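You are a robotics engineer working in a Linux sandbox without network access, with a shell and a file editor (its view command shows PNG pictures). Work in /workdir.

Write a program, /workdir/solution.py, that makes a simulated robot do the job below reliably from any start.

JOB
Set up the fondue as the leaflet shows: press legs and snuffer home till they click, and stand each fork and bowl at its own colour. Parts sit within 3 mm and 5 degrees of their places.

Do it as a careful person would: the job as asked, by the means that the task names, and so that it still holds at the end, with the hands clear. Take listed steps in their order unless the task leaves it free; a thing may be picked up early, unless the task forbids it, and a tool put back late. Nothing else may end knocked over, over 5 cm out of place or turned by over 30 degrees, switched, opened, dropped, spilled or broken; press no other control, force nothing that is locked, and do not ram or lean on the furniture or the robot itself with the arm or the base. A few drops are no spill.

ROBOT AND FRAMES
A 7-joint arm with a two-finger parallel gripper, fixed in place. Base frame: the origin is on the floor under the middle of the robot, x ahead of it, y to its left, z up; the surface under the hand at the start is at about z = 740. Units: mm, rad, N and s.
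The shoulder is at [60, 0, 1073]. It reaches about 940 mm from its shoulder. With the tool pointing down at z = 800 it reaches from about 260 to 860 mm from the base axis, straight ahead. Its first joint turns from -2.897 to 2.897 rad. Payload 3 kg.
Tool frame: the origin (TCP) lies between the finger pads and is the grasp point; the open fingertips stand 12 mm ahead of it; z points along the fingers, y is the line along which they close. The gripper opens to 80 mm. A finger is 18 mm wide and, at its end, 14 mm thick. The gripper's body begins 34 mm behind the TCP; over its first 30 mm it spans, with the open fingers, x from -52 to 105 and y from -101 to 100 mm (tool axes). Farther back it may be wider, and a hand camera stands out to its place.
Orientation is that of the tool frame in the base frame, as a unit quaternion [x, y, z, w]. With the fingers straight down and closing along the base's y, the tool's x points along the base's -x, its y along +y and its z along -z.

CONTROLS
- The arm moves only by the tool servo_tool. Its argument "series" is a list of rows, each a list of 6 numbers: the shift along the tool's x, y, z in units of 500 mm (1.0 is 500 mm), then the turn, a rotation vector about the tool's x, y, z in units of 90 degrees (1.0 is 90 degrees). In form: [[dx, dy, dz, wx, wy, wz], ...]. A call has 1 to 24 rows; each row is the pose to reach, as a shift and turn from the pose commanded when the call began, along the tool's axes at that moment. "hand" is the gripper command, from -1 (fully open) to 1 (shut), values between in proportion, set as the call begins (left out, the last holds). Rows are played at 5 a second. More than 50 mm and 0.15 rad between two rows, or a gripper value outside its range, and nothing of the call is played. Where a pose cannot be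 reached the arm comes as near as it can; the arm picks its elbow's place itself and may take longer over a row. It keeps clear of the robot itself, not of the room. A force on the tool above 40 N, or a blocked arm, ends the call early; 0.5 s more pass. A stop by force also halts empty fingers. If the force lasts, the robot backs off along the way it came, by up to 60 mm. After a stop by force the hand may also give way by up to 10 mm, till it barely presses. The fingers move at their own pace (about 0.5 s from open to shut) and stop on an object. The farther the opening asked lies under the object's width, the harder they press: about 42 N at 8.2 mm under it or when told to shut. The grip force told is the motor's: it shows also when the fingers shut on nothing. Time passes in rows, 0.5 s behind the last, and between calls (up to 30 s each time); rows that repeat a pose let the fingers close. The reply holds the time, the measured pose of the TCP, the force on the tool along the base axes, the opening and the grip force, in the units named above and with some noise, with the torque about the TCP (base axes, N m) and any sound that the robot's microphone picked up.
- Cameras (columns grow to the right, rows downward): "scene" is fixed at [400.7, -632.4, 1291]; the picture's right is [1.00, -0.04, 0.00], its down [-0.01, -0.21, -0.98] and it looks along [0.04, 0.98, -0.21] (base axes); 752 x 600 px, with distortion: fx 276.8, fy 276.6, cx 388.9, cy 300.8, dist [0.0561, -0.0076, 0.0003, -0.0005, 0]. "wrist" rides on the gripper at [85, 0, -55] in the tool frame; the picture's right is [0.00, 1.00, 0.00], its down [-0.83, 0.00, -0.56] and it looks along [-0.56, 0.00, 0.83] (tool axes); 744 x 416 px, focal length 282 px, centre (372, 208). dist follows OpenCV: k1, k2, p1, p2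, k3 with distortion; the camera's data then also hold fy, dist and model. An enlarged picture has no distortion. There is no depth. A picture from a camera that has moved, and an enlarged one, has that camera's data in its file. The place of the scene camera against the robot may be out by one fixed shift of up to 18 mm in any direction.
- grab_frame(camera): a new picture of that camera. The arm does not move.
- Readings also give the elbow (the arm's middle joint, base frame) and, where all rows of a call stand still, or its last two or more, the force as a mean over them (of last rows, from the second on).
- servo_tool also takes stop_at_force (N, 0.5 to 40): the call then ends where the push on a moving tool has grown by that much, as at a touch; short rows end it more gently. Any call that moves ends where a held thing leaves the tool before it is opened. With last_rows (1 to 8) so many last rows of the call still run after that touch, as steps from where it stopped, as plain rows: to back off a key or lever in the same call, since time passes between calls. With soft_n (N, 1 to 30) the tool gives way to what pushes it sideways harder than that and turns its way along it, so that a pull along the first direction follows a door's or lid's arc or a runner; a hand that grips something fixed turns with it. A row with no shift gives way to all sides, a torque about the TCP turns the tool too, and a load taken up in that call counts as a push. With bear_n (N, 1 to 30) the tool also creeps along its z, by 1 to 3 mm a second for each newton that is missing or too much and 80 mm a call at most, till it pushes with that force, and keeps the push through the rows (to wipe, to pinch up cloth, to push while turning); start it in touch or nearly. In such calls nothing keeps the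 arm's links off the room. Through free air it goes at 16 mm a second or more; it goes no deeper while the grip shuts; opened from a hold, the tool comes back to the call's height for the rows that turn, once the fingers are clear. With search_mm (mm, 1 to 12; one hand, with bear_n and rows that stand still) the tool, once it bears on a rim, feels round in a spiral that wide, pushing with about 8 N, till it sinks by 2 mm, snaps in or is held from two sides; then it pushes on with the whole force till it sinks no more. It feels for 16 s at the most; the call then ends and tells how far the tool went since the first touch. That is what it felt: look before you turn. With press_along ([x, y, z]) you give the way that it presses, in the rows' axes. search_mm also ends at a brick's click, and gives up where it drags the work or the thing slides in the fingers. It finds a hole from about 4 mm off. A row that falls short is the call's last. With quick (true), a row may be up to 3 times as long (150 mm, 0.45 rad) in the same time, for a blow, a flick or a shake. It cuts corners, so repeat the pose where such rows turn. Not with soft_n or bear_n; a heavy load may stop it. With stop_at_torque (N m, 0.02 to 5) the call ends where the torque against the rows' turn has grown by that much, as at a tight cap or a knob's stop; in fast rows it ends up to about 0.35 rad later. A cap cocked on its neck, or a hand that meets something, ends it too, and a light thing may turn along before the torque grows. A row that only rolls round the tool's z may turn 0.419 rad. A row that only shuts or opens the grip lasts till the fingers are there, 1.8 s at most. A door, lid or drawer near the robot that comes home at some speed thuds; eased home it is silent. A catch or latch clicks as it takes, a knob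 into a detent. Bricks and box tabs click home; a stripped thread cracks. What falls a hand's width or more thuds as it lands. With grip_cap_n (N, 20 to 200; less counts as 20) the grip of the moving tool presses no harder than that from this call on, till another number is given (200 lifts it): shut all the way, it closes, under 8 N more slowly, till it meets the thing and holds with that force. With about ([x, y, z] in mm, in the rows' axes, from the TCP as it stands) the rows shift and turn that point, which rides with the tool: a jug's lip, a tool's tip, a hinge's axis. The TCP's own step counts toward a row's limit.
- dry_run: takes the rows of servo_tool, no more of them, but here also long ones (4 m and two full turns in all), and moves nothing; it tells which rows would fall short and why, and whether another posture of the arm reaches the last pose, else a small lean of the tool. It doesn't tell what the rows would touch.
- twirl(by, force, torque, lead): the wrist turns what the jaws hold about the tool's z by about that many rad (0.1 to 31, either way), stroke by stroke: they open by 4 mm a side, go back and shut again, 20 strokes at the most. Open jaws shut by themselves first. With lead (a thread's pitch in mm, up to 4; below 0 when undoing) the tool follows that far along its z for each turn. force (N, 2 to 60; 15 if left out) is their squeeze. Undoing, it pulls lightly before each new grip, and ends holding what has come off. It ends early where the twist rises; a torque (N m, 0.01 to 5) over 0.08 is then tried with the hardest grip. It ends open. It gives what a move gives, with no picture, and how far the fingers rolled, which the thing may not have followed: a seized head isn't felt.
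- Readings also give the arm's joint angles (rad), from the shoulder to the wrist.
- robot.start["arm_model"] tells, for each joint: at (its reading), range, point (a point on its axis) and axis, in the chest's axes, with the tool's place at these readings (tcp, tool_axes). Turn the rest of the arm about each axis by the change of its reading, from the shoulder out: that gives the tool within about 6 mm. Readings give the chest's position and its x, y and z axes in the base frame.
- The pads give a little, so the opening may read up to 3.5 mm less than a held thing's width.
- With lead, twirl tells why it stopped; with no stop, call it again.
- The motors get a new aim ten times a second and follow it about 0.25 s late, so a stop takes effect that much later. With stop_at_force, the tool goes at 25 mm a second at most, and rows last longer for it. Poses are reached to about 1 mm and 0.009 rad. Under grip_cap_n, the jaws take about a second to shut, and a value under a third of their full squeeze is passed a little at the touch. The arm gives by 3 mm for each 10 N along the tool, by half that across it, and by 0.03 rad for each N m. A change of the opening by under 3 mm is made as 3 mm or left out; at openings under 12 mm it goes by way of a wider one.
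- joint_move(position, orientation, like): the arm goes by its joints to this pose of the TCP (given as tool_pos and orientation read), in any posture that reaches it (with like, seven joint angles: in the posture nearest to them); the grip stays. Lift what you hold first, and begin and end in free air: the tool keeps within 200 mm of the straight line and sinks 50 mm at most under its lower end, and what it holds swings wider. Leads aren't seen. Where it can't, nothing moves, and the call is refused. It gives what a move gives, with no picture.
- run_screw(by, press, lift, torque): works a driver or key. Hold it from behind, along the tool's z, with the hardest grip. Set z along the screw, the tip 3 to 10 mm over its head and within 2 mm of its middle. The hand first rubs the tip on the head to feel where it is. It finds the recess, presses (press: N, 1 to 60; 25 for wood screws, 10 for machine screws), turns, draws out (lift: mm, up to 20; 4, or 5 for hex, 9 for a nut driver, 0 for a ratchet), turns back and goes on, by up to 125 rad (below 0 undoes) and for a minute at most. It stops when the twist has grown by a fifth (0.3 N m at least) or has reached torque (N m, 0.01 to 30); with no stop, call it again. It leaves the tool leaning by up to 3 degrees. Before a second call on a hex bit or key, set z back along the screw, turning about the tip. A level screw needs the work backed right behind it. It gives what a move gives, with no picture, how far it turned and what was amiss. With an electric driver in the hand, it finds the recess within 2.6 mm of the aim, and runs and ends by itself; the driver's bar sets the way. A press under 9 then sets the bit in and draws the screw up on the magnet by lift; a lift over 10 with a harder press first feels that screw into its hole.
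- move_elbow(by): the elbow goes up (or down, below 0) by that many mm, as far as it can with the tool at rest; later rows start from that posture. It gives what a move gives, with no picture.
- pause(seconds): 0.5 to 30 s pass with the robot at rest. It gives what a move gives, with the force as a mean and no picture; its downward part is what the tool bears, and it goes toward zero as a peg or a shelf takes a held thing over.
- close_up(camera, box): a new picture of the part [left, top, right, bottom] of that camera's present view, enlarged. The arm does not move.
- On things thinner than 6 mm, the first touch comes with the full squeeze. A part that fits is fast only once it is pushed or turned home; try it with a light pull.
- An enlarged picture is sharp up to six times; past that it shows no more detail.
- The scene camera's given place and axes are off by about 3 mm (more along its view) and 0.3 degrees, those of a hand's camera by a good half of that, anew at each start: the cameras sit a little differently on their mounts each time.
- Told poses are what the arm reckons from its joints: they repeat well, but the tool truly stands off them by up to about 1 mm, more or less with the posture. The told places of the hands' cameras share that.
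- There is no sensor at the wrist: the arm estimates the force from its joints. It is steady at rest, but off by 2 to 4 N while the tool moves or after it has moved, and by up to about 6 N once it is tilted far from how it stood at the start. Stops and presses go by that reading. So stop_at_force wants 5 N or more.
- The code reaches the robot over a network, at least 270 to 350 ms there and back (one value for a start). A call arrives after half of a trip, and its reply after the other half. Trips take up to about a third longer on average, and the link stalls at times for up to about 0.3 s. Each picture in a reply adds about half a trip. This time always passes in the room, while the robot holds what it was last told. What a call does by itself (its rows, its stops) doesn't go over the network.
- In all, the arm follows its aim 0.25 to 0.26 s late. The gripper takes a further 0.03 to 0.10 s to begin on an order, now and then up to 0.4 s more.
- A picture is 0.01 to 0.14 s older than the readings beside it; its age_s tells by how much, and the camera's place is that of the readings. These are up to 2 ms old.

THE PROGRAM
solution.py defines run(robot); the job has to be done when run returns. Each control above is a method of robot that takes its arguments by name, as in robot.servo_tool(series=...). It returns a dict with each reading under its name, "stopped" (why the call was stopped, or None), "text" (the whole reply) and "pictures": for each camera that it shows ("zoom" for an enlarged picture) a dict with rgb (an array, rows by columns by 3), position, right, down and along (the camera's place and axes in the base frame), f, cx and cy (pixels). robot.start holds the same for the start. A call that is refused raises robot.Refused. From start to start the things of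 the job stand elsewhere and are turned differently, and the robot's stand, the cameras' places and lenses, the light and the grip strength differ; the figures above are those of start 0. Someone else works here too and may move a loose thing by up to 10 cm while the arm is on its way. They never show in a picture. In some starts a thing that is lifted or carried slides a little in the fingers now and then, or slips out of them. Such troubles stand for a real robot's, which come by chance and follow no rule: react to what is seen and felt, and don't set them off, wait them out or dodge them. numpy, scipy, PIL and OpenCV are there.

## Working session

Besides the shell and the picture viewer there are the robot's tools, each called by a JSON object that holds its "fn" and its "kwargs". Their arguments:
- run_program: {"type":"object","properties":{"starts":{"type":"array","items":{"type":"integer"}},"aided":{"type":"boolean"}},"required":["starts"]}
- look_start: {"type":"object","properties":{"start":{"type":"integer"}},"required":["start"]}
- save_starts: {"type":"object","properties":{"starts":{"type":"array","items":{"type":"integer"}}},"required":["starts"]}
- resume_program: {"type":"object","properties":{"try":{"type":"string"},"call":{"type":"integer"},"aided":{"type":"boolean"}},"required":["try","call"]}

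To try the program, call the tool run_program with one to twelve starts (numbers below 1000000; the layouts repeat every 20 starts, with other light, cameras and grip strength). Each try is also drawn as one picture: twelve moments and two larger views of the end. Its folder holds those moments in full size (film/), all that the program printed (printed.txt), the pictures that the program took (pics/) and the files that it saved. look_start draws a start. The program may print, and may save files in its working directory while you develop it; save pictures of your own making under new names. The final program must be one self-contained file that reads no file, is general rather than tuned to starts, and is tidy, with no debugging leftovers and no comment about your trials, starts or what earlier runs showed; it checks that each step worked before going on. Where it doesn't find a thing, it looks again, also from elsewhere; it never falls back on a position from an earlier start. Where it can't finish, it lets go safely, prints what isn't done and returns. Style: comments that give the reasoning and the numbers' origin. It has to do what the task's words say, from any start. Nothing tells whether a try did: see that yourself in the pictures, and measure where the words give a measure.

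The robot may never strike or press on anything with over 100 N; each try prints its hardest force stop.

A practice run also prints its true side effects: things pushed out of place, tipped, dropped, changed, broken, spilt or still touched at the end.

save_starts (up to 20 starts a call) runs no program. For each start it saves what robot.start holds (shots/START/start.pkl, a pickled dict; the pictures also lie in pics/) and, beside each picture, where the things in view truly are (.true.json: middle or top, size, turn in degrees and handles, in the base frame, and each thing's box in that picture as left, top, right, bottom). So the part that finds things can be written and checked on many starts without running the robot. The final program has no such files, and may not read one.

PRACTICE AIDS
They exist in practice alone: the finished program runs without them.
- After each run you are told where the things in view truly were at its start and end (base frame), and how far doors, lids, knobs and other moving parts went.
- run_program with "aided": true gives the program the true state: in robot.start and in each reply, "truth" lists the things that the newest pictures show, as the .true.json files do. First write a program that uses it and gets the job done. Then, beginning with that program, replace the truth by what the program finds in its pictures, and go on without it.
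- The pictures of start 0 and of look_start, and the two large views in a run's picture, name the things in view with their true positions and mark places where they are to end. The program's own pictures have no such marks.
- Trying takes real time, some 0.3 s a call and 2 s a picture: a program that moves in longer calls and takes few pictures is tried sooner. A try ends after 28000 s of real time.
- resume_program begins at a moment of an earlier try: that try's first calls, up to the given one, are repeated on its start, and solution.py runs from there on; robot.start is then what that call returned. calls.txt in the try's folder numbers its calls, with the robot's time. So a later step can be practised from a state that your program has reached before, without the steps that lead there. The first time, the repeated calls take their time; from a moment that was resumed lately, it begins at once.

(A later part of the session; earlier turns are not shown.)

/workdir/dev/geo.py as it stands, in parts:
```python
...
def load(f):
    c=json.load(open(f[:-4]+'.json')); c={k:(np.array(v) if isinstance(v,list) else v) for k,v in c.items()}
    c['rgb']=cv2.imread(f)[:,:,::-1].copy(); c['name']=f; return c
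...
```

{"fn": "run_program", "kwargs": {"starts": [13], "aided": true}}

```text
start 13: the program ran to its end; ended at 44 s after 14 calls; force stops 0; side effects: none; picture: runs/010_start13/film.png
truly, at the start (base frame, mm): fondue board middle [453.0, 50.0, 777.0], turned -91.0 degrees; fondue burner middle [325.0, -345.0, 761.0], turned -90.0 degrees; pot ring middle [360.0, -203.0, 756.0], turned -90.0 degrees; fondue pot middle [528.0, -210.0, 781.0], turned -90.0 degrees; fondue fork middle [421.0, 478.0, 764.0], turned -89.0 degrees; fondue fork middle [422.0, 447.0, 764.0], turned -89.0 degrees; fondue fork middle [422.0, 416.0, 764.0], turned -89.0 degrees; fondue fork middle [423.0, 385.0, 764.0], turned -89.0 degrees; fondue fork middle [423.0, 354.0, 764.0], turned -89.0 degrees; fondue fork middle [423.0, 323.0, 764.0], turned -89.0 degrees; sauce bowl middle [324.0, 261.0, 762.0], turned -89.0 degrees; sauce bowl middle [424.0, 262.0, 762.0], turned -89.0 degrees; sauce bowl middle [524.0, 263.0, 762.0], turned -89.0 degrees; burner snuffer middle [415.0, -345.0, 757.0], turned -90.0 degrees; stove leg middle [500.0, -323.0, 786.0], turned -90.0 degrees; stove leg middle [500.0, -367.0, 786.0], turned -90.0 degrees
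truly, at the end (base frame, mm): fondue board middle [453.0, 50.0, 777.0], turned -91.0 degrees; fondue burner middle [325.0, -345.0, 761.0], turned -90.0 degrees; pot ring middle [360.0, -203.0, 756.0], turned -90.0 degrees; fondue pot middle [528.0, -210.0, 781.0], turned -90.0 degrees; fondue fork middle [421.0, 478.0, 764.0], turned -89.0 degrees; fondue fork middle [422.0, 447.0, 764.0], turned -89.0 degrees; fondue fork middle [422.0, 416.0, 764.0], turned -89.0 degrees; fondue fork middle [423.0, 385.0, 764.0], turned -89.0 degrees; fondue fork middle [423.0, 354.0, 764.0], turned -89.0 degrees; fondue fork middle [423.0, 323.0, 764.0], turned -89.0 degrees; sauce bowl middle [324.0, 261.0, 762.0], turned -89.0 degrees; sauce bowl middle [424.0, 262.0, 762.0], turned -89.0 degrees; sauce bowl middle [524.0, 263.0, 762.0], turned -89.0 degrees; burner snuffer middle [415.0, -345.0, 757.0], turned -90.0 degrees; stove leg middle [500.0, -323.0, 786.0], turned -90.0 degrees; stove leg middle [500.0, -367.0, 786.0], turned -90.0 degrees
pose [ 321.75537613  266.32348163 1000.        ]
jm dt 2.6 dev 15 sink 0 [ 1.15 -0.56 -0.31  2.85 -0.74  0.71  1.43] diff [-0.    0.    0.   -0.    0.01  0.   -0.  ] None
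jm dt 3.1 dev 37 sink 0 [ 0.1  -0.79  0.92  2.87  0.52  0.63  0.54] diff [ 0.    0.   -0.    0.    0.   -0.   -0.01] None
pose [ 343.01675353   51.91976471 1000.        ]
pose [ 397.77189331 -249.08168823 1000.        ]
jm dt 7.0 dev 177 sink 176 [ 1.27  0.77 -1.96  2.52  0.8   1.12 -1.22] diff [ 0.   -0.01 -0.    0.   -0.   -0.   -0.  ] None
jm dt 5.8 dev 147 sink 137 [-0.16 -0.32 -0.47  2.58 -0.19  0.86 -0.47] diff [-0.    0.    0.   -0.    0.01  0.   -0.  ] None
jm dt 2.6 dev 13 sink 0 [-1.08 -0.32  0.44  2.58  0.18  0.86 -0.75] diff [-0. -0.  0.  0. -0. -0.  0.] None
jm dt 4.7 dev 135 sink 147 [-2.46  0.92  1.91  2.51 -0.92  1.23  0.07] diff [-0.  0. -0. -0. -0.  0. -0.] None
jm dt 6.3 dev 166 sink 143 [ 0.75 -0.4   0.08  2.91 -0.62  0.45  1.38] diff [ 0.01  0.   -0.01 -0.   -0.    0.01 -0.  ] None
jm dt 1.9 dev 0 sink 0 [ 1.04 -0.4  -0.25  2.88 -0.82  0.52  1.52] diff [ 0.05 -0.   -0.05 -0.   -0.02  0.02  0.01] None
jm dt 1.7 dev 1 sink 0 [ 1.39 -0.46 -0.61  2.86 -1.01  0.64  1.64] diff [-0.    0.01  0.   -0.    0.01 -0.   -0.01] None
jm dt 1.6 dev 2 sink 0 [ 1.68 -0.59 -0.89  2.84 -1.17  0.8   1.74] diff [ 0.02 -0.01 -0.01 -0.   -0.02  0.01  0.01] None
jm dt 1.5 dev 2 sink 0 [ 1.93 -0.84 -1.12  2.82 -1.35  1.07  1.83] diff [ 0.03 -0.04 -0.02 -0.   -0.03  0.04  0.01] None
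jm dt 1.7 dev 2 sink 0 [ 2.11 -1.19 -1.24  2.81 -1.52  1.42  1.87] diff [ 0.02 -0.05 -0.01  0.   -0.02  0.05  0.  ] None
jm dt 1.6 dev 1 sink 0 [ 2.23 -1.58 -1.29  2.81 -1.68  1.79  1.86] diff [-0.03  0.11  0.01 -0.    0.04 -0.11  0.01] None
jm dt 1.3 dev 0 sink 0 [ 2.27 -1.73 -1.3   2.81 -1.75  1.94  1.84] diff [-0.03  0.11  0.01 -0.    0.05 -0.12  0.02] None
```

```bash
cd /workdir
cat > dev/t2.py <<'EOF'
import pickle,numpy as np,cv2,sys
sys.path.insert(0,'dev')
from scipy.spatial.transform import Rotation as Rot
ims=[];
for s in range(20):
    d=pickle.load(open(f'shots/{s}/start.pkl','rb')); c=d['pictures']['wrist']; m=d['arm_model']
    R=np.array(d['chest axes']).T@np.array(m['tool_axes']).T
    g=cv2.GaussianBlur(c['rgb'].astype(np.float32).mean(2),(0,0),0.8)
    def edge(p): 
        p=np.abs(np.gradient(p)); k=p[1:-1].argmax()+1; return k+0.5*(p[k-1]-p[k+1])/(p[k-1]-2*p[k]+p[k+1])
    vl=278+edge(np.median(g[278:295,225:250],1)); vr=278+edge(np.median(g[278:295,495:520],1))
    off=R.T@(c['position']-d['tool_pos']); Rc=R.T@np.c_[c['right'],c['down'],c['along']]
    P=np.array([[9,-47,11],[9,47,11.]]); v=(P-off)@Rc; pv=208+281.8*v[:,1]/v[:,2]
    print(s,off.round(1),'told v',pv.round(2),'seen',round(vl,2),round(vr,2))
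    ims.append(np.hstack([c['rgb'][275:365,200:275],c['rgb'][275:365,470:545]]))
M=np.vstack([np.hstack(ims[i:i+5]) for i in range(0,10,5)]); cv2.imwrite('pics/a.png',cv2.resize(M[:,:,::-1],None,fx=2,fy=2,interpolation=cv2.INTER_CUBIC))
EOF
python3 dev/t2.py
```

```text
0 [ 85.3  -0.9 -54.5] told v [284.28 284.08] seen 285.87 285.84
1 [ 84.7  -1.  -54.4] told v [283.26 283.41] seen 278.45 285.68
2 [ 85.9   0.3 -54.9] told v [283.71 284.16] seen 285.88 285.0
3 [ 84.3  -0.3 -54.6] told v [282.19 282.11] seen 278.2 281.82
4 [ 85.4   0.5 -54.9] told v [283.39 283.38] seen 282.37 289.0
5 [ 84.9   0.5 -54.7] told v [282.45 282.62] seen 346.85 279.65
6 [ 84.6   1.1 -54.6] told v [282.45 282.69] seen 283.04 282.28
7 [ 84.    0.  -54.7] told v [281.61 281.  ] seen 288.36 287.29
8 [ 85.6   1.  -54.6] told v [285.1  284.85] seen 288.88 288.95
9 [ 84.8  -0.4 -54.8] told v [282.82 282.83] seen 287.55 287.07
10 [ 84.3  -0.9 -54.6] told v [282.1  282.29] seen 288.08 288.74
11 [ 85.8   0.9 -54.6] told v [285.39 285.17] seen 285.3 285.54
12 [ 84.6   1.  -54.6] told v [283.21 283.37] seen 286.2 285.78
13 [ 84.5   0.5 -54.6] told v [282.55 282.52] seen 291.08 291.21
14 [ 85.   -0.8 -54.6] told v [283.41 283.01] seen 289.68 288.7
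15 [ 85.5  -0.8 -54.6] told v [284.35 284.33] seen 289.06 289.82
16 [ 84.5   0.9 -54.6] told v [282.2  282.32] seen 280.19 282.83
17 [ 84.5  -0.8 -54.3] told v [283.27 283.15] seen 283.91 284.35
18 [ 85.9  -0.5 -54.7] told v [285.52 285.36] seen 278.88 279.64
19 [ 86.   -0.5 -54.5] told v [285.3  285.43] seen 281.71 281.5
```

```bash
cd /workdir
mkdir -p src; cat > src/a_shapes.py <<'EOF'
"""Sets up the fondue set as its leaflet shows.

The leaflet's order is: board (it lies ready), burner, snuffer, four legs, ring, pot, six forks,
three bowls. Every part goes through the same cycle: find it, plan a grasp and a low carry, take
it, see how it sits in the fingers, bring it over its seat, feel it home, let go, and look whether
it sits right. A part that slips out or sits wrong is found again and goes through the cycle anew.

Things are found by laying their known outlines over the edges in the wrist camera's pictures.
Poses are 4 x 4 matrices in the base frame; lengths are mm, angles rad, forces N.
"""
import cv2
import numpy as np
from numpy.linalg import inv, norm
from scipy.optimize import least_squares
from scipy.spatial.transform import Rotation

DEG = np.pi / 180
UP = np.array([0.0, 0.0, 1.0])


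# ---------------------------------------------------------------------------------------------
# Poses
# ---------------------------------------------------------------------------------------------

def pose(place=(0, 0, 0), axes=np.eye(3)):
    T = np.eye(4)
    T[:3, :3], T[:3, 3] = axes, place
    return T


def turn(vector):
    return cv2.Rodrigues(np.array(vector, float))[0]


def spin(angle, place=(0, 0, 0)):
    return pose(place, turn(UP * angle))


def turn_vector(axes):
    return Rotation.from_matrix(axes).as_rotvec()


def squared_up(axes):
    u, _, v = np.linalg.svd(axes)
    return u @ v


def carried(T, points):
    return np.asarray(points, float) @ T[:3, :3].T + T[:3, 3]


def shifted(T, by):
    return pose(T[:3, 3] + by, T[:3, :3])


def at_height(T, z):
    return shifted(T, UP * (z - T[2, 3]))


def unit(v):
    return v / (norm(v, axis=-1, keepdims=True) + 1e-12)


def heading(angle):
    return np.array([np.cos(angle), np.sin(angle), 0.0])


def bearing(v):
    return np.arctan2(v[1], v[0])


def wrapped(angle, period=2 * np.pi):
    return (angle + period / 2) % period - period / 2


def lean(T):
    """Angle between the pose's z axis and the vertical."""
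    return np.arccos(np.clip(T[2, 2], -1, 1))


def apart(A, B):
    """Distance and angle between two poses."""
    return norm(A[:3, 3] - B[:3, 3]), norm(turn_vector(A[:3, :3].T @ B[:3, :3]))


def subdivided(way, mm, rad):
    """The poses after way[0] along straight moves through way, at most mm and rad apart."""
    out = []
    for A, B in zip(way, way[1:]):
        move, roll = B[:3, 3] - A[:3, 3], turn_vector(A[:3, :3].T @ B[:3, :3])
        n = max(1, int(np.ceil(max(norm(move) / mm, norm(roll) / rad))))
        out += [pose(A[:3, 3] + move * i / n, A[:3, :3] @ turn(roll * i / n))
                for i in range(1, n + 1)]
    return out


def tool_pose(place, facing, tilt=0.0):
    """The tool with its camera looking towards the bearing `facing`, and the fingers tilted that
    way from straight down. A positive tilt thus brings the camera low, a negative one high."""
    z = heading(facing) * np.sin(tilt) - UP * np.cos(tilt)
    x = -heading(facing) * np.cos(tilt) - UP * np.sin(tilt)
    return pose(place, np.c_[x, np.cross(z, x), z])


# ---------------------------------------------------------------------------------------------
# The set's parts. All sizes were triangulated from enlarged pictures (to about 0.2 mm). A part's
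# origin is the middle of its foot and its z points up, as it stands in the finished set.
# ---------------------------------------------------------------------------------------------

def circle(x, y, z, r, n):
    a = np.arange(n) * 2 * np.pi / n
    return (np.c_[x + r * np.cos(a), y + r * np.sin(a), np.full(n, z)],
            np.c_[-np.sin(a), np.cos(a), np.zeros(n)])


def segment(a, b, step=2.5):
    a, b = np.array(a, float), np.array(b, float)
    n = int(np.clip(norm(b - a) / step, 3, 24))
    return a + (b - a) * ((np.arange(n) + 0.5) / n)[:, None], np.tile(unit(b - a), (n, 1))


class Shape:
    """solids: cylinders (x, y, z0, z1, radius, bore), which hide and are in the way;
    sides: those stretches (x, y, z0, z1, radius) whose flanks show as two straight edges;
    rims: circles (x, y, z, radius) and lines: pairs of points that show as edges;
    paint: (colour, points) that tell the part from others of its size."""

    def __init__(self, solids, rims, sides=(), lines=(), paint=None):
        self.solids, self.sides = np.array(solids, float), sides
        self.colour, self.spots = (paint[0], np.array(paint[1], float)) if paint else (None, None)
        edges = [circle(*rim, int(np.clip(2.2 * rim[3], 12, 80))) for rim in rims]
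        edges += [segment(*line) for line in lines]
        self.points, self.tangents = (np.vstack(e) for e in zip(*edges))
        self.height = self.solids[:, 3].max()
        self.middle = UP * self.height / 2
        self.radius = max(np.hypot(np.hypot(x, y) + r, max(abs(z - self.height / 2) for z in zs))
                          for x, y, *zs, r, _ in self.solids)
        self.hull = np.vstack([circle(x, y, z, r, int(np.clip(r / 2, 6, 36)))[0]
                               for x, y, z0, z1, r, _ in self.solids
                               for z in np.linspace(z0, z1, 2 + int((z1 - z0) / 12))])

    def hides(self, points, eye, slack):
        """Which points (part frame) lie behind one of the solids, each shrunk by slack."""
        x, y, z0, z1, r, bore = self.solids.T[:, :, None]
        ray = eye - points
        rise = np.where(abs(ray[:, 2]) < 1e-6, 1e-6, ray[:, 2])
        a, b = (z0 + slack - points[:, 2]) / rise, (z1 - slack - points[:, 2]) / rise
        t0, t1 = np.maximum(np.minimum(a, b), 0), np.minimum(np.maximum(a, b), 1)
        px, py = points[:, 0] - x, points[:, 1] - y
        nearest = -(px * ray[:, 0] + py * ray[:, 1]) / (ray[:, 0] ** 2 + ray[:, 1] ** 2 + 1e-9)
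        d0, d1, least = (np.hypot(px + t * ray[:, 0], py + t * ray[:, 1])
                         for t in (t0, t1, np.clip(nearest, t0, t1)))
        return ((t0 < t1) & (least < r - slack) & (np.maximum(d0, d1) > bore + slack)).any(0)

    def outline(self, T, eye, others=()):
        """Points and directions (part frame) of the edges that an eye sees of the part at T."""
        local = carried(inv(T), eye)
        edges = [(self.points, self.tangents)]
        for x, y, z0, z1, r in self.sides:
            to_eye = local[:2] - (x, y)
            if norm(to_eye) > 1.5 * r:
                for side in (-1, 1):
                    at = r * heading(bearing(to_eye) + side * np.arccos(r / norm(to_eye)))
                    edges.append(segment(at + (x, y, z0), at + (x, y, z1)))
        points, tangents = (np.vstack(e) for e in zip(*edges))
        seen = ~self.hides(points, local, 0.45)
        for other in others:
            into = inv(other.pose)
            seen &= ~other.shape.hides(carried(into @ T, points), carried(into, eye), -0.8)
        return points[seen], tangents[seen]


# Heights above the table of the faces that things stand on.
TRAY, RAILS, DECK = 4.0, 12.0, 20.0

# Places on the board. Its y points to the fork tubes, its x along the pot's handles.
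SOCKETS = [62 * heading(a * DEG) for a in (135, 45, 225, 315)]
TUBES = {colour: 118 * heading((35 + 22 * i) * DEG)
         for i, colour in enumerate(("white", "purple", "yellow", "green", "blue", "red"))}
COASTERS = {"green": 106 * heading(310 * DEG), "yellow": 106 * heading(270 * DEG),
            "red": 106 * heading(230 * DEG)}

BOARD = Shape(
    solids=[(0, 0, 0, DECK, 140, -9)]
    + [(x, y, DECK, 29, 11.1, 4.6) for x, y, _ in SOCKETS]
    + [(x, y, DECK, 26, 32.1, 30.3) for x, y, _ in [(0, 0, 0), *COASTERS.values()]]
    + [(x, y, DECK, 75, 8.5, 6.0) for x, y, _ in TUBES.values()],
    rims=[(x, y, 28.9, r) for x, y, _ in SOCKETS for r in (11.1, 4.65)]
    + [(x, y, 25.8, r) for x, y, _ in [(0, 0, 0), *COASTERS.values()] for r in (32.1, 30.3)]
    + [(x, y, 75, r) for x, y, _ in TUBES.values() for r in (8.5, 6.0)],
    sides=[(x, y, 25, 73, 8.5) for x, y, _ in TUBES.values()])
BOARD_EDGE = Shape(solids=[(0, 0, 0, DECK, 140, -9)], rims=[(0, 0, DECK, 139.5), (0, 0, 26, 31.2)])

BURNER = Shape(
    solids=[(0, 0, 0, 26, 28, -9), (0, 0, 26, 34, 23.5, -9), (0, 0, 34, 35, 22.5, -9)],
    rims=[(0, 0, 35, 20), (0, 0, 34.9, 22.5), (0, 0, 25.9, 28)], sides=[(0, 0, 3, 25, 28)],
    paint=("blue", [(0, 0, 35), *circle(0, 0, 35, 14, 8)[0]]))

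SNUFFER = Shape(
    solids=[(0, 0, 0, 12, 28, -9), (0, 0, 12, 26, 8, -9), (0, 0, 26, 27, 7, -9)],
    rims=[(0, 0, 11.9, 28), (0, 0, 0, 28), (0, 0, 26.9, 7)],
    sides=[(0, 0, 1, 11, 28), (0, 0, 13, 25, 8)],
    paint=("dark", [(0, 0, 27), *circle(0, 0, 12, 20, 8)[0]]))

LEG = Shape(
    solids=[(0, 0, 0, 8, 3.5, -9), (0, 0, 8, 76, 6.5, -9), (0, 0, 76, 84, 3.5, -9)],
    rims=[(0, 0, 84, 2.7), (0, 0, 75.6, 6.3), (0, 0, 8.2, 6.4), (0, 0, 0.5, 3.1)],
    sides=[(0, 0, 1, 8, 3.5), (0, 0, 9, 75, 6.5), (0, 0, 76.5, 83, 3.5)])
CUP = Shape(solids=[(0, 0, 0, 25.5, 14, 7.5)], rims=[(0, 0, 25.5, 14), (0, 0, 25.5, 7.8)],
            sides=[(0, 0, 2, 24, 14)])

RING = Shape(
    solids=[(0, 0, 0, 9, 73, 51)],
    rims=[(0, 0, 8.9, 73), (0, 0, 8.9, 52.5), (0, 0, 0, 73), (0, 0, 0, 51)]
    + [(x, y, 8.9, 4.1) for x, y, _ in SOCKETS] * 2,
    paint=("dark", circle(0, 0, 9, 63, 12)[0]))

POT = Shape(
    solids=[(0, 0, 0, 5, 50, -9), (0, 0, 5, 75, 66, 62.6)]
    + [(x, y, 56, 66, 11, -9) for x in (-77, 77) for y in (-8, 8)],
    rims=[(0, 0, 75, 66), (0, 0, 75, 62.6)],
    lines=[line for x in (-1, 1) for line in (
        ((87.5 * x, -14, 64), (87.5 * x, 14, 64)), ((68 * x, -17, 64), (85 * x, -17, 64)),
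        ((68 * x, 17, 64), (85 * x, 17, 64)))])


def bowl_shape(colour):
    return Shape(solids=[(0, 0, 0, 36, 28, -9)], rims=[(0, 0, 36, 28), (0, 0, 35.9, 24.9)],
                 sides=[(0, 0, 3, 34, 28)],
                 paint=(colour, [(0, 0, 32), *circle(0, 0, 32, 15, 6)[0],
                                 *circle(0, 0, 36, 26.5, 8)[0]]))


def fork_shape(colour):
    """The origin is between the tines' points; the tines spread along x."""
    return Shape(
        solids=[(0, 0, 0, 130, 2.15, -9), (0, 0, 130, 210, 6, -9)],
        rims=[(0, 0, 210, 4.6), (0, 0, 208.6, 6), (0, 0, 131.4, 6)],
        sides=[(0, 0, 32, 128, 2.15), (0, 0, 132, 170, 6), (0, 0, 170, 208, 6)],
        lines=[((3.0 * s, 0, 0), (3.5 * s, 0, 22)) for s in (-1, 1)],
        paint=(colour, [(0, 0, z) for z in (170, 138, 149, 160, 180, 191, 202)]))


class Thing:
    """A shape and where it is believed to be (None while that isn't known)."""

    def __init__(self, name, shape, T=None):
        self.name, self.shape, self.pose = name, shape, T

    @property
    def middle(self):
        return carried(self.pose, self.shape.middle)
EOF
cat > src/b_vision.py <<'EOF'


# ---------------------------------------------------------------------------------------------
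# Seeing
# ---------------------------------------------------------------------------------------------

# Hue (degrees, from and to) and least saturation of the paints. The gaps leave room for a colour
# cast; the wooden table and board lie between red and yellow.
PAINTS = {"red": (-25, 14, 0.42), "yellow": (36, 66, 0.55), "green": (62, 170, 0.18),
          "blue": (185, 240, 0.25), "purple": (255, 335, 0.22)}


def finger_corners(gap, side):
    """Tool-frame corners of a finger's tip and of its shank, measured in side views."""
    def ring(z, half, thick):
        return [(x, side * (gap / 2 + y), z) for x in (-half, half) for y in (0, thick)]
    return ring(11.5, 9, 14) + ring(-6, 9, 14), \
        ring(-6, 9, 14) + ring(-22, 10.5, 26) + ring(-36, 10.5, 26)


class View:
    """One picture with its camera. `tool` is where the tool was when it was taken."""

    def __init__(self, picture, told_mount, mount, gap):
        axes = squared_up(np.c_[picture["right"], picture["down"], picture["along"]])
        self.tool = pose(picture["position"], axes) @ inv(told_mount)
        self.f = picture["f"]
        self.centre = np.array([picture["cx"], picture["cy"]]) - 0.5  # as an array index
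        self.image = cv2.GaussianBlur(np.asarray(picture["rgb"], np.float32), (0, 0), 0.8)
        self.size = np.array(self.image.shape[1::-1])
        self.cache = {}
        self.remount(mount)
        self.open = np.ones(self.image.shape[:2], np.uint8)
        for side in (-1, 1):
            for corners in finger_corners(gap, side):
                hull = cv2.convexHull(self.pixels(carried(self.tool, corners)).astype(np.int32))
                cv2.fillConvexPoly(self.open, hull, 0)
                cv2.polylines(self.open, [hull], True, 0, int(self.f / 70))
        self.open[:2], self.open[-2:], self.open[:, :2], self.open[:, -2:] = 0, 0, 0, 0

    def remount(self, mount):
        self.camera = self.tool @ mount
        self.eye = self.camera[:3, 3]

    def depth(self, points):
        return np.maximum((points - self.eye) @ self.camera[:3, 2], 1.0)

    def pixels(self, points):
        v = (points - self.eye) @ self.camera[:3, :3]
        return self.centre + self.f * v[..., :2] / np.maximum(v[..., 2:], 1.0)

    def index(self, pixels):
        whole = np.clip(np.rint(pixels), 0, self.size - 1).astype(np.int32)
        return whole[..., 1], whole[..., 0]

    def shows(self, points):
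        """Whether the points are in the picture and not behind a finger."""
        return self.open[self.index(self.pixels(points))] > 0

    def normals(self, points, tangents):
        along = unit(self.pixels(points + 0.1 * tangents) - self.pixels(points))
        return np.stack([along[..., 1], -along[..., 0]], -1)

    def painted(self, colour):
        """Mask of the pixels that may be of this colour."""
        if colour not in self.cache:
            hue, saturation, value = cv2.split(cv2.cvtColor(self.image / 255, cv2.COLOR_RGB2HSV))
            if colour in PAINTS:
                first, last, least = PAINTS[colour]
                mask = ((hue - first) % 360 < last - first) & (saturation > least)
            elif colour == "dark":
                mask = (saturation < 0.45) & (value < 0.52)
            else:
                mask = (saturation < 0.38) & (value > 0.35)
            self.cache[colour] = mask & (self.open > 0)
        return self.cache[colour]

    def edge_field(self, width):
        """Per pixel the doubled direction of the colour gradient, with a length that nears 1 at
        any clear edge. So an outline scores by how much of it lies on edges of its own direction,
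        not by their contrast. `width` (pixels) is how far off an edge still counts."""
        level = int(np.clip(np.round(2 * np.log2(max(width, 1))), 0, 7))
        if level not in self.cache:
            blur = 2 ** (level / 2)
            image = cv2.GaussianBlur(self.image, (0, 0), 0.45 * blur) if level else self.image
            gx, gy = (cv2.Sobel(image, -1, *d) * (blur ** 0.7 / 8) for d in ((1, 0), (0, 1)))
            xx, yy, xy = (gx * gx).sum(2), (gy * gy).sum(2), (gx * gy).sum(2)
            # A gradient of 5 grey levels per pixel, well above the grain, counts half.
            self.cache[level] = (np.dstack([xx - yy, 2 * xy])
                                 * (self.open / (xx + yy + 25))[..., None]).astype(np.float32)
        return self.cache[level]

    def edges_near(self, pixels, normals, reach):
        """The sub-pixel place of the best edge within reach along each normal, and if found."""
        steps = np.arange(-np.ceil(reach.max()) - 1, np.ceil(reach.max()) + 1.1, 0.5)
        at = (pixels[:, None] + steps[:, None] * normals[:, None]).astype(np.float32)
        profile = cv2.remap(self.image, at[..., 0], at[..., 1], cv2.INTER_LINEAR,
                            borderMode=cv2.BORDER_REPLICATE)
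        slope, steps = norm(profile[:, 2:] - profile[:, :-2], axis=2), steps[1:-1]
        peak = (slope[:, 1:-1] >= slope[:, :-2]) & (slope[:, 1:-1] > slope[:, 2:])
        off = steps[1:-1] / reach[:, None]
        merit = np.sqrt(slope[:, 1:-1]) * np.exp(-off ** 2) * peak * (abs(off) < 1.1)
        k, i = merit.argmax(1) + 1, np.arange(len(pixels))
        a, b, c = slope[i, k - 1], slope[i, k], slope[i, k + 1]
        shift = steps[k] + 0.25 * (a - c) / np.minimum(a - 2 * b + c, -1e-6)
        return pixels + shift[:, None] * normals, (merit.max(1) > 0) & (b > 3)


def scores(view, shape, T, shifts, slack, others=(), most=160):
    """How well the shape matches at T moved by each of the shifts: about 0 for no match, 0.5 to
    0.9 for a true one. Edges may be off by slack (mm). What is out of sight lowers it a little."""
    points, tangents = shape.outline(T, view.eye, others)
    if len(points) < 8:
        return np.zeros(len(shifts))
    keep = np.linspace(0, len(points) - 1, min(len(points), most)).astype(int)
    points, tangents = carried(T, points[keep]), tangents[keep] @ T[:3, :3].T
    n = view.normals(points, tangents)
    doubled = np.c_[n[:, 0] ** 2 - n[:, 1] ** 2, 2 * n[:, 0] * n[:, 1]].astype(np.float32)
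    field = view.edge_field(slack * view.f / np.median(view.depth(points)))
    at = view.index(view.pixels(points + shifts[:, None]))
    seen = view.open[at].sum(1)
    score = np.einsum("kmc,mc->k", field[at], doubled) / np.maximum(seen + 4, 0.45 * len(points))
    if shape.colour:
        at = view.index(view.pixels(carried(T, shape.spots) + shifts[:, None]))
        share = (view.painted(shape.colour)[at].sum(1) + 0.5) / (view.open[at].sum(1) + 0.5)
        score *= 0.3 + 0.7 * np.minimum(share / 0.55, 1)  # glare may wash out some of the spots
    return score


def score(view, shape, T, others=()):
    return scores(view, shape, T, np.zeros((1, 3)), 0.4, others, 400)[0]


def grid(reach, step, first=(1, 0, 0), second=(0, 1, 0)):
    a = np.arange(-np.ceil(reach / step), np.ceil(reach / step) + 0.5) * step
    return (a[:, None, None] * np.array(first) + a[:, None] * np.array(second)).reshape(-1, 3)


def best_match(view, shape, poses, shifts, slack, others=()):
    """The best of the poses, each moved by each of the shifts."""
    table = np.array([scores(view, shape, T, shifts, slack, others) for T in poses])
    i, k = np.unravel_index(table.argmax(), table.shape)
    return shifted(poses[i], shifts[k])


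def sweep(view, shape, postures, centre, reach, step, count):
    """The best distinct matches within reach of centre; postures are poses over the origin.
    The outline changes little over a tile of 60 mm, so it is worked out once for each tile."""
    tile, found = grid(30, step), []
    probe = shape.spots[0] if shape.colour else shape.middle
    for offset in grid(max(reach - 30, 0), 60):
        for posture in postures:
            T = shifted(posture, offset + (centre[0], centre[1], 0))
            probes = carried(T, probe) + tile
            mask = view.painted(shape.colour) if shape.colour else view.open > 0
            shifts = tile[mask[view.index(view.pixels(probes))] & (norm(tile + offset, axis=1)
                                                                    < reach)]
            if len(shifts):
                values = scores(view, shape, T, shifts, step, most=90)
                for _ in range(3):
                    k = values.argmax()
                    found.append((values[k], shifted(T, shifts[k])))
                    values[norm(shifts - shifts[k], axis=1) < 10] = -1
    best = []
    for value, T in sorted(found, key=lambda f: -f[0]):
        if len(best) < count and value > 0.15 and all(
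                norm(carried(T, shape.middle) - carried(B, shape.middle)) > 10
                or T[:3, 2] @ B[:3, 2] < 0.9 for B in best):
            best.append(T)
    return best


def fit(views, shape, T, spread, others=(), frame=None, reaches=(1.6, 1.0, 0.6)):
    """Least-squares pose of the shape on the edges near T. spread is how far it may plausibly be
    off: three shifts and three turns in `frame` (the base's axes at the part, if not given)."""
    frame = pose(T[:3, 3]) if frame is None else frame
    spread, inside, x = np.array(spread, float), inv(frame) @ T, np.zeros(6)

    def placed(x):
        return frame @ pose(x[:3] * spread[:3], turn(x[3:] * spread[3:])) @ inside

    def misses(x):
        return np.concatenate([((view.pixels(carried(placed(x), p)) - e) * n).sum(1) / blur
                               for view, p, e, n, blur in pairs])

    for reach in reaches:
        now, pairs = placed(x), []
        for view in views:
            points, tangents = shape.outline(now, view.eye, others)
            seen = view.shows(carried(now, points))
            if seen.sum() >= 8:
                points, world = points[seen], carried(now, points[seen])
                n = view.normals(world, tangents[seen] @ now[:3, :3].T)
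                scale = view.f / view.depth(world)
                edge, ok = view.edges_near(view.pixels(world), n, np.maximum(reach * scale, 1.5))
                # An edge is good to 0.3 pixels, and the model to 0.1 mm.
                pairs.append((view, points[ok], edge[ok], n[ok], np.hypot(0.3, 0.1 * scale[ok])))
        if sum(len(pair[1]) for pair in pairs) < 8:
            break
        for _ in range(4):
            r = misses(x)
            J = np.array([(misses(x + 1e-3 * d) - r) / 1e-3 for d in np.eye(6)]).T
            # Strays count little, and neighbours err alike: some 40 points are independent.
            w = min(1, 40 / len(r)) / (1 + (r / max(2, 2.5 * np.median(abs(r)))) ** 2)
            x = x - np.linalg.solve(J.T @ (J * w[:, None]) + np.eye(6), J.T @ (r * w) + x)
    return placed(x)
EOF
cat > dev/build.sh <<'EOF'
#!/bin/bash
# build.sh [dev]: concatenates src/*.py; with "dev" the recorder is appended
cd /workdir; cat src/*.py > dev/sol.py; cp dev/sol.py solution.py
if [ "$1" = dev ]; then cat dev/hook.py >> solution.py; fi
python3 -m py_compile solution.py && wc -l solution.py
EOF
chmod +x dev/build.sh; dev/build.sh
cat > dev/vis.py <<'EOF'
import sys,json,glob; sys.path.insert(0,'/workdir/dev')
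from sol import *
NOM=pose((85,0,-55),squared_up(np.array([[0,1,0],[-0.8269,0,-0.5623],[-0.5623,0,0.8269]]).T))
def loadpic(f):
    c=json.load(open(f[:-4]+'.json')); c['rgb']=cv2.imread(f)[:,:,::-1].copy(); return c
def overlay(view,items,others=()):
    im=np.clip(view.image[:,:,::-1],0,255).astype(np.uint8).copy()
    for shape,T in items:
        P,_=shape.outline(T,view.eye,others); P=carried(T,P); ok=view.shows(P)
        for u in view.pixels(P)[ok]: cv2.circle(im,(int(u[0]*16),int(u[1]*16)),11,(255,0,255),-1,cv2.LINE_AA,4)
    return im
def sheet(ims,out='/workdir/pics/a.png',cols=2,rot=True,scale=1):
    ims=[np.ascontiguousarray(i[::-1,::-1]) if rot else i for i in ims]
    while len(ims)%cols: ims.append(ims[0]*0)
    M=np.vstack([np.hstack(ims[i:i+cols]) for i in range(0,len(ims),cols)])
    cv2.imwrite(out,M if scale==1 else cv2.resize(M,None,fx=scale,fy=scale,interpolation=cv2.INTER_AREA))
EOF
cat > dev/m4.py <<'EOF'
from vis import *
import time
D='/workdir/runs/005_start9/pics/'
X=pose((0,-0.61,-0.77),turn([0.0005,0.0011,0.0002]))
V={int(f.split('/')[-1][:3]):View(loadpic(f),NOM,NOM@X,80) for f in glob.glob(D+'*.png') if 'scene' not in f}
B=spin(-90*DEG,(510.3,49.7,740)); iB=inv(B)
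def show(n,T,v,sh,o=()): print(n,carried(iB,T[:3,3]).round(1),'yaw %.1f lean %.1f'%(bearing(T[:3,0])/DEG,lean(T)/DEG),[round(float(score(x,sh,T,o)),2) for x in v])
FL=[3,3,.01,1e-4,1e-4,.05]
for name,sh,z,vs in (('burner',BURNER,744,(13,20,26)),('snuffer',SNUFFER,744,(13,20,26)),('ring',RING,752,(13,26)),('pot',POT,744,(13,20,26)),('cup',CUP,744,(13,20)),('leg',LEG,744,(13,20)),('red',bowl_shape('red'),744,(33,38)),('yellow',bowl_shape('yellow'),744,(33,38)),('green',bowl_shape('green'),744,(33,38))):
    for k in vs:
        t=time.time(); c=sweep(V[k],sh,[spin(-90*DEG,(0,0,z))],V[k].eye,450,2.5,5 if name in('leg','cup') else 3); t=time.time()-t
        out=[]
        for T in c:
            T=fit([V[k]],sh,T,FL,reaches=(2.5,1.5,.8)); out.append('%s %.2f'%(carried(iB,T[:3,3])[:2].round(1),score(V[k],sh,T)))
        print(name,k,'%.1fs'%t,' | '.join(out))
def lying(a,z): return pose((0,0,z),np.c_[heading(a+np.pi/2),UP,heading(a)])
for col in TUBES:
    sh=fork_shape(col)
    for k in (33,38):
        t=time.time(); ps=[shifted(lying(a,764),-170*heading(a)) for a in np.arange(0,360,5)*DEG]
        c=sweep(V[k],sh,ps,V[k].eye,450,2.5,3); t=time.time()-t; out=[]
        for T in c:
            T=fit([V[k]],sh,T,FL,frame=pose(carried(T,(0,0,170))),reaches=(3,2,1.2,.8)); out.append('%s %.1f %.2f'%(carried(iB@T,(0,0,210))[:2].round(1),bearing(T[:3,2])/DEG,score(V[k],sh,T)))
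        print(col,k,'%.1fs'%t,' | '.join(out))
        if k==33 and c: F=globals().setdefault('F',[]); F.append((sh,fit([V[34],V[35],V[40],V[41]],sh,fit([V[k]],sh,c[0],FL,frame=pose(carried(c[0],(0,0,170))),reaches=(3,2,1.2,.8)),FL)))
L=[(sh,B@pose((x,y,4))) for x in (373,417) for y in (40,84) for sh in (LEG,CUP)]
sheet([overlay(V[24],L+[(POT,B@pose((260,68,4)))]),overlay(V[17],L+[(POT,B@pose((260,68,4)))]),overlay(V[40],F),overlay(V[41],F)])
EOF
cd dev; python3 m4.py
```

```text
458 solution.py
burner 13 0.1s [ 394.8 -135. ] 0.89 | [ 390.2 -126.2] 0.49 | [ 405.4 -142.2] 0.36
burner 20 0.0s [ 395.1 -135.2] 0.84 | [ 404.7 -138.4] 0.14 | [ 392.8 -121.9] 0.21
burner 26 0.1s [ 394.9 -135. ] 0.72 | [ 387.5 -135.3] 0.26 | [ 403.1 -119.2] 0.17
snuffer 13 0.2s [394.9 -45. ] 0.82 | [412.4  52.2] 0.36 | [360.5  91.5] 0.27
snuffer 20 0.2s [395.1 -45.4] 0.84 | [ 395.  -112.4] 0.24 | [415.7  98.2] 0.31
snuffer 26 0.2s [394.8 -45.2] 0.83 | [ 419.8 -107.7] 0.32 | [ 271.7 -109.7] 0.27
ring 13 0.2s [253.  -99.8] 0.79 | [269.9  72. ] 0.26 | [249.9  79.5] 0.26
ring 26 0.1s [ 252.9 -100. ] 0.71 | [-97.    8.3] 0.24 | [ 238.2 -119.5] 0.24
pot 13 0.3s [260.1  67.8] 0.87 | [257.1 -91.2] 0.34 | [269.6 -87.9] 0.34
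pot 20 0.3s [261.7  65.5] 0.78 | [ 294.9 -156.1] 0.25 | [259.   70.9] 0.66
pot 26 0.2s [259.7  64.9] 0.85 | [260.5  72.5] 0.74 | [-59.  -64.8] 0.38
cup 13 0.3s [59.6 82.7] 0.50 | [ 463.5 -111.9] 0.50 | [ 48.1 -43.6] 0.46 | [ 107.7 -141.2] 0.42 | [-28.  138.6] 0.39
cup 20 0.2s [373.3  40.1] 0.57 | [417.2  40.2] 0.60 | [399.5 161.7] 0.51 | [ 425.5 -100.9] 0.28 | [46.5 45.1] 0.49
leg 13 0.3s [-30.4 119.4] 0.60 | [-34.9 119.4] 0.43 | [-50.5 126.1] 0.34 | [-43.6 109. ] 0.42 | [322.3  69.5] 0.43
leg 20 0.2s [649.1 -93. ] 0.26 | [417.2  99.1] 0.40 | [69.4 72.4] 0.38 | [373.6  85.5] 0.22 | [373.1  39.4] 0.38
red 33 0.0s [-214.5 -139.2] 0.90 | [-224.4 -133.5] 0.50 | [-210.7 -126.8] 0.22
red 38 0.1s [-214.6 -139.7] 0.87 | [-221.7 -145.1] 0.37 | [-223.7 -136.7] 0.24
yellow 33 0.0s [-215.3  -41. ] 0.74 | [-205.5  -37.4] 0.64 | [-229.4  -35.7] 0.34
yellow 38 0.0s [-212.2  -39.6] 0.86 | [-220.8  -42.4] 0.36 | [-215.   -50.1] 0.35
green 33 0.0s [-230.7   51.8] 0.34 | [-238.5   54.7] 0.19 | [-367.1 -109. ] 0.16
green 38 0.0s [-240.4    4.3] 0.32 | [-224.4    4.1] 0.27 | [-217.5   10.3] 0.22
white 33 8.1s [-190.7  123.7] -89.2 0.67 | [-176.4  123.4] -89.5 0.69 | [-163.9  123.3] -89.5 0.65
white 38 7.1s [-146.2   89.4] -95.2 0.53 | [-225.8   95.8] -88.1 0.59 | [-431.1   49.3] -5.4 0.67
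purple 33 1.2s [-306.  -141.2] 179.0 0.70 | [-306.2 -169.3] 179.1 0.49 | [-308.7 -157.8] 176.5 0.42
purple 38 1.1s [-307.  -142.8] 178.5 0.76 | [-301.6 -156.2] -179.6 0.43 | [-77.8  74.7] 145.6 0.11
yellow 33 3.1s [-337.5 -140.6] 178.6 0.84 | [-516.1 -206.1] 91.4 0.52 | [-505.3 -206.8] 94.6 0.48
yellow 38 2.2s [-721.9  -35.2] 94.0 0.50 | [-702.6  -37.6] 89.8 0.43 | [-337.6 -142. ] 178.7 0.81
green 33 1.5s [-368.4 -140.5] 178.7 0.78 | [-367.7 -122.4] 178.9 0.53 | [-367.2 -104.4] 179.0 0.45
green 38 1.5s [-152.6  128.7] -84.3 0.59 | [-162.2  137.4] -76.3 0.25 | [-144.6  130.7] -73.5 0.51
blue 33 2.6s [-399.5 -140. ] 178.7 0.79 | [-72.3  97.1] 117.8 0.50 | [-23.  122.1] -63.5 0.41
blue 38 1.8s [-591.    58.1] -32.2 0.57 | [-564.9   67.2] 179.0 0.56 | [-564.7  141.8] 0.8 0.51
red 33 1.8s [-430.4 -138.7] 178.7 0.85 | [-429.8 -138.8] -175.1 0.50 | [-430.  -115.6] 178.8 0.55
red 38 1.8s [-430.2 -139.8] 179.3 0.72 | [-435.2  -25.2] 0.1 0.53 | [-428.   -60.7] -3.4 0.58
```

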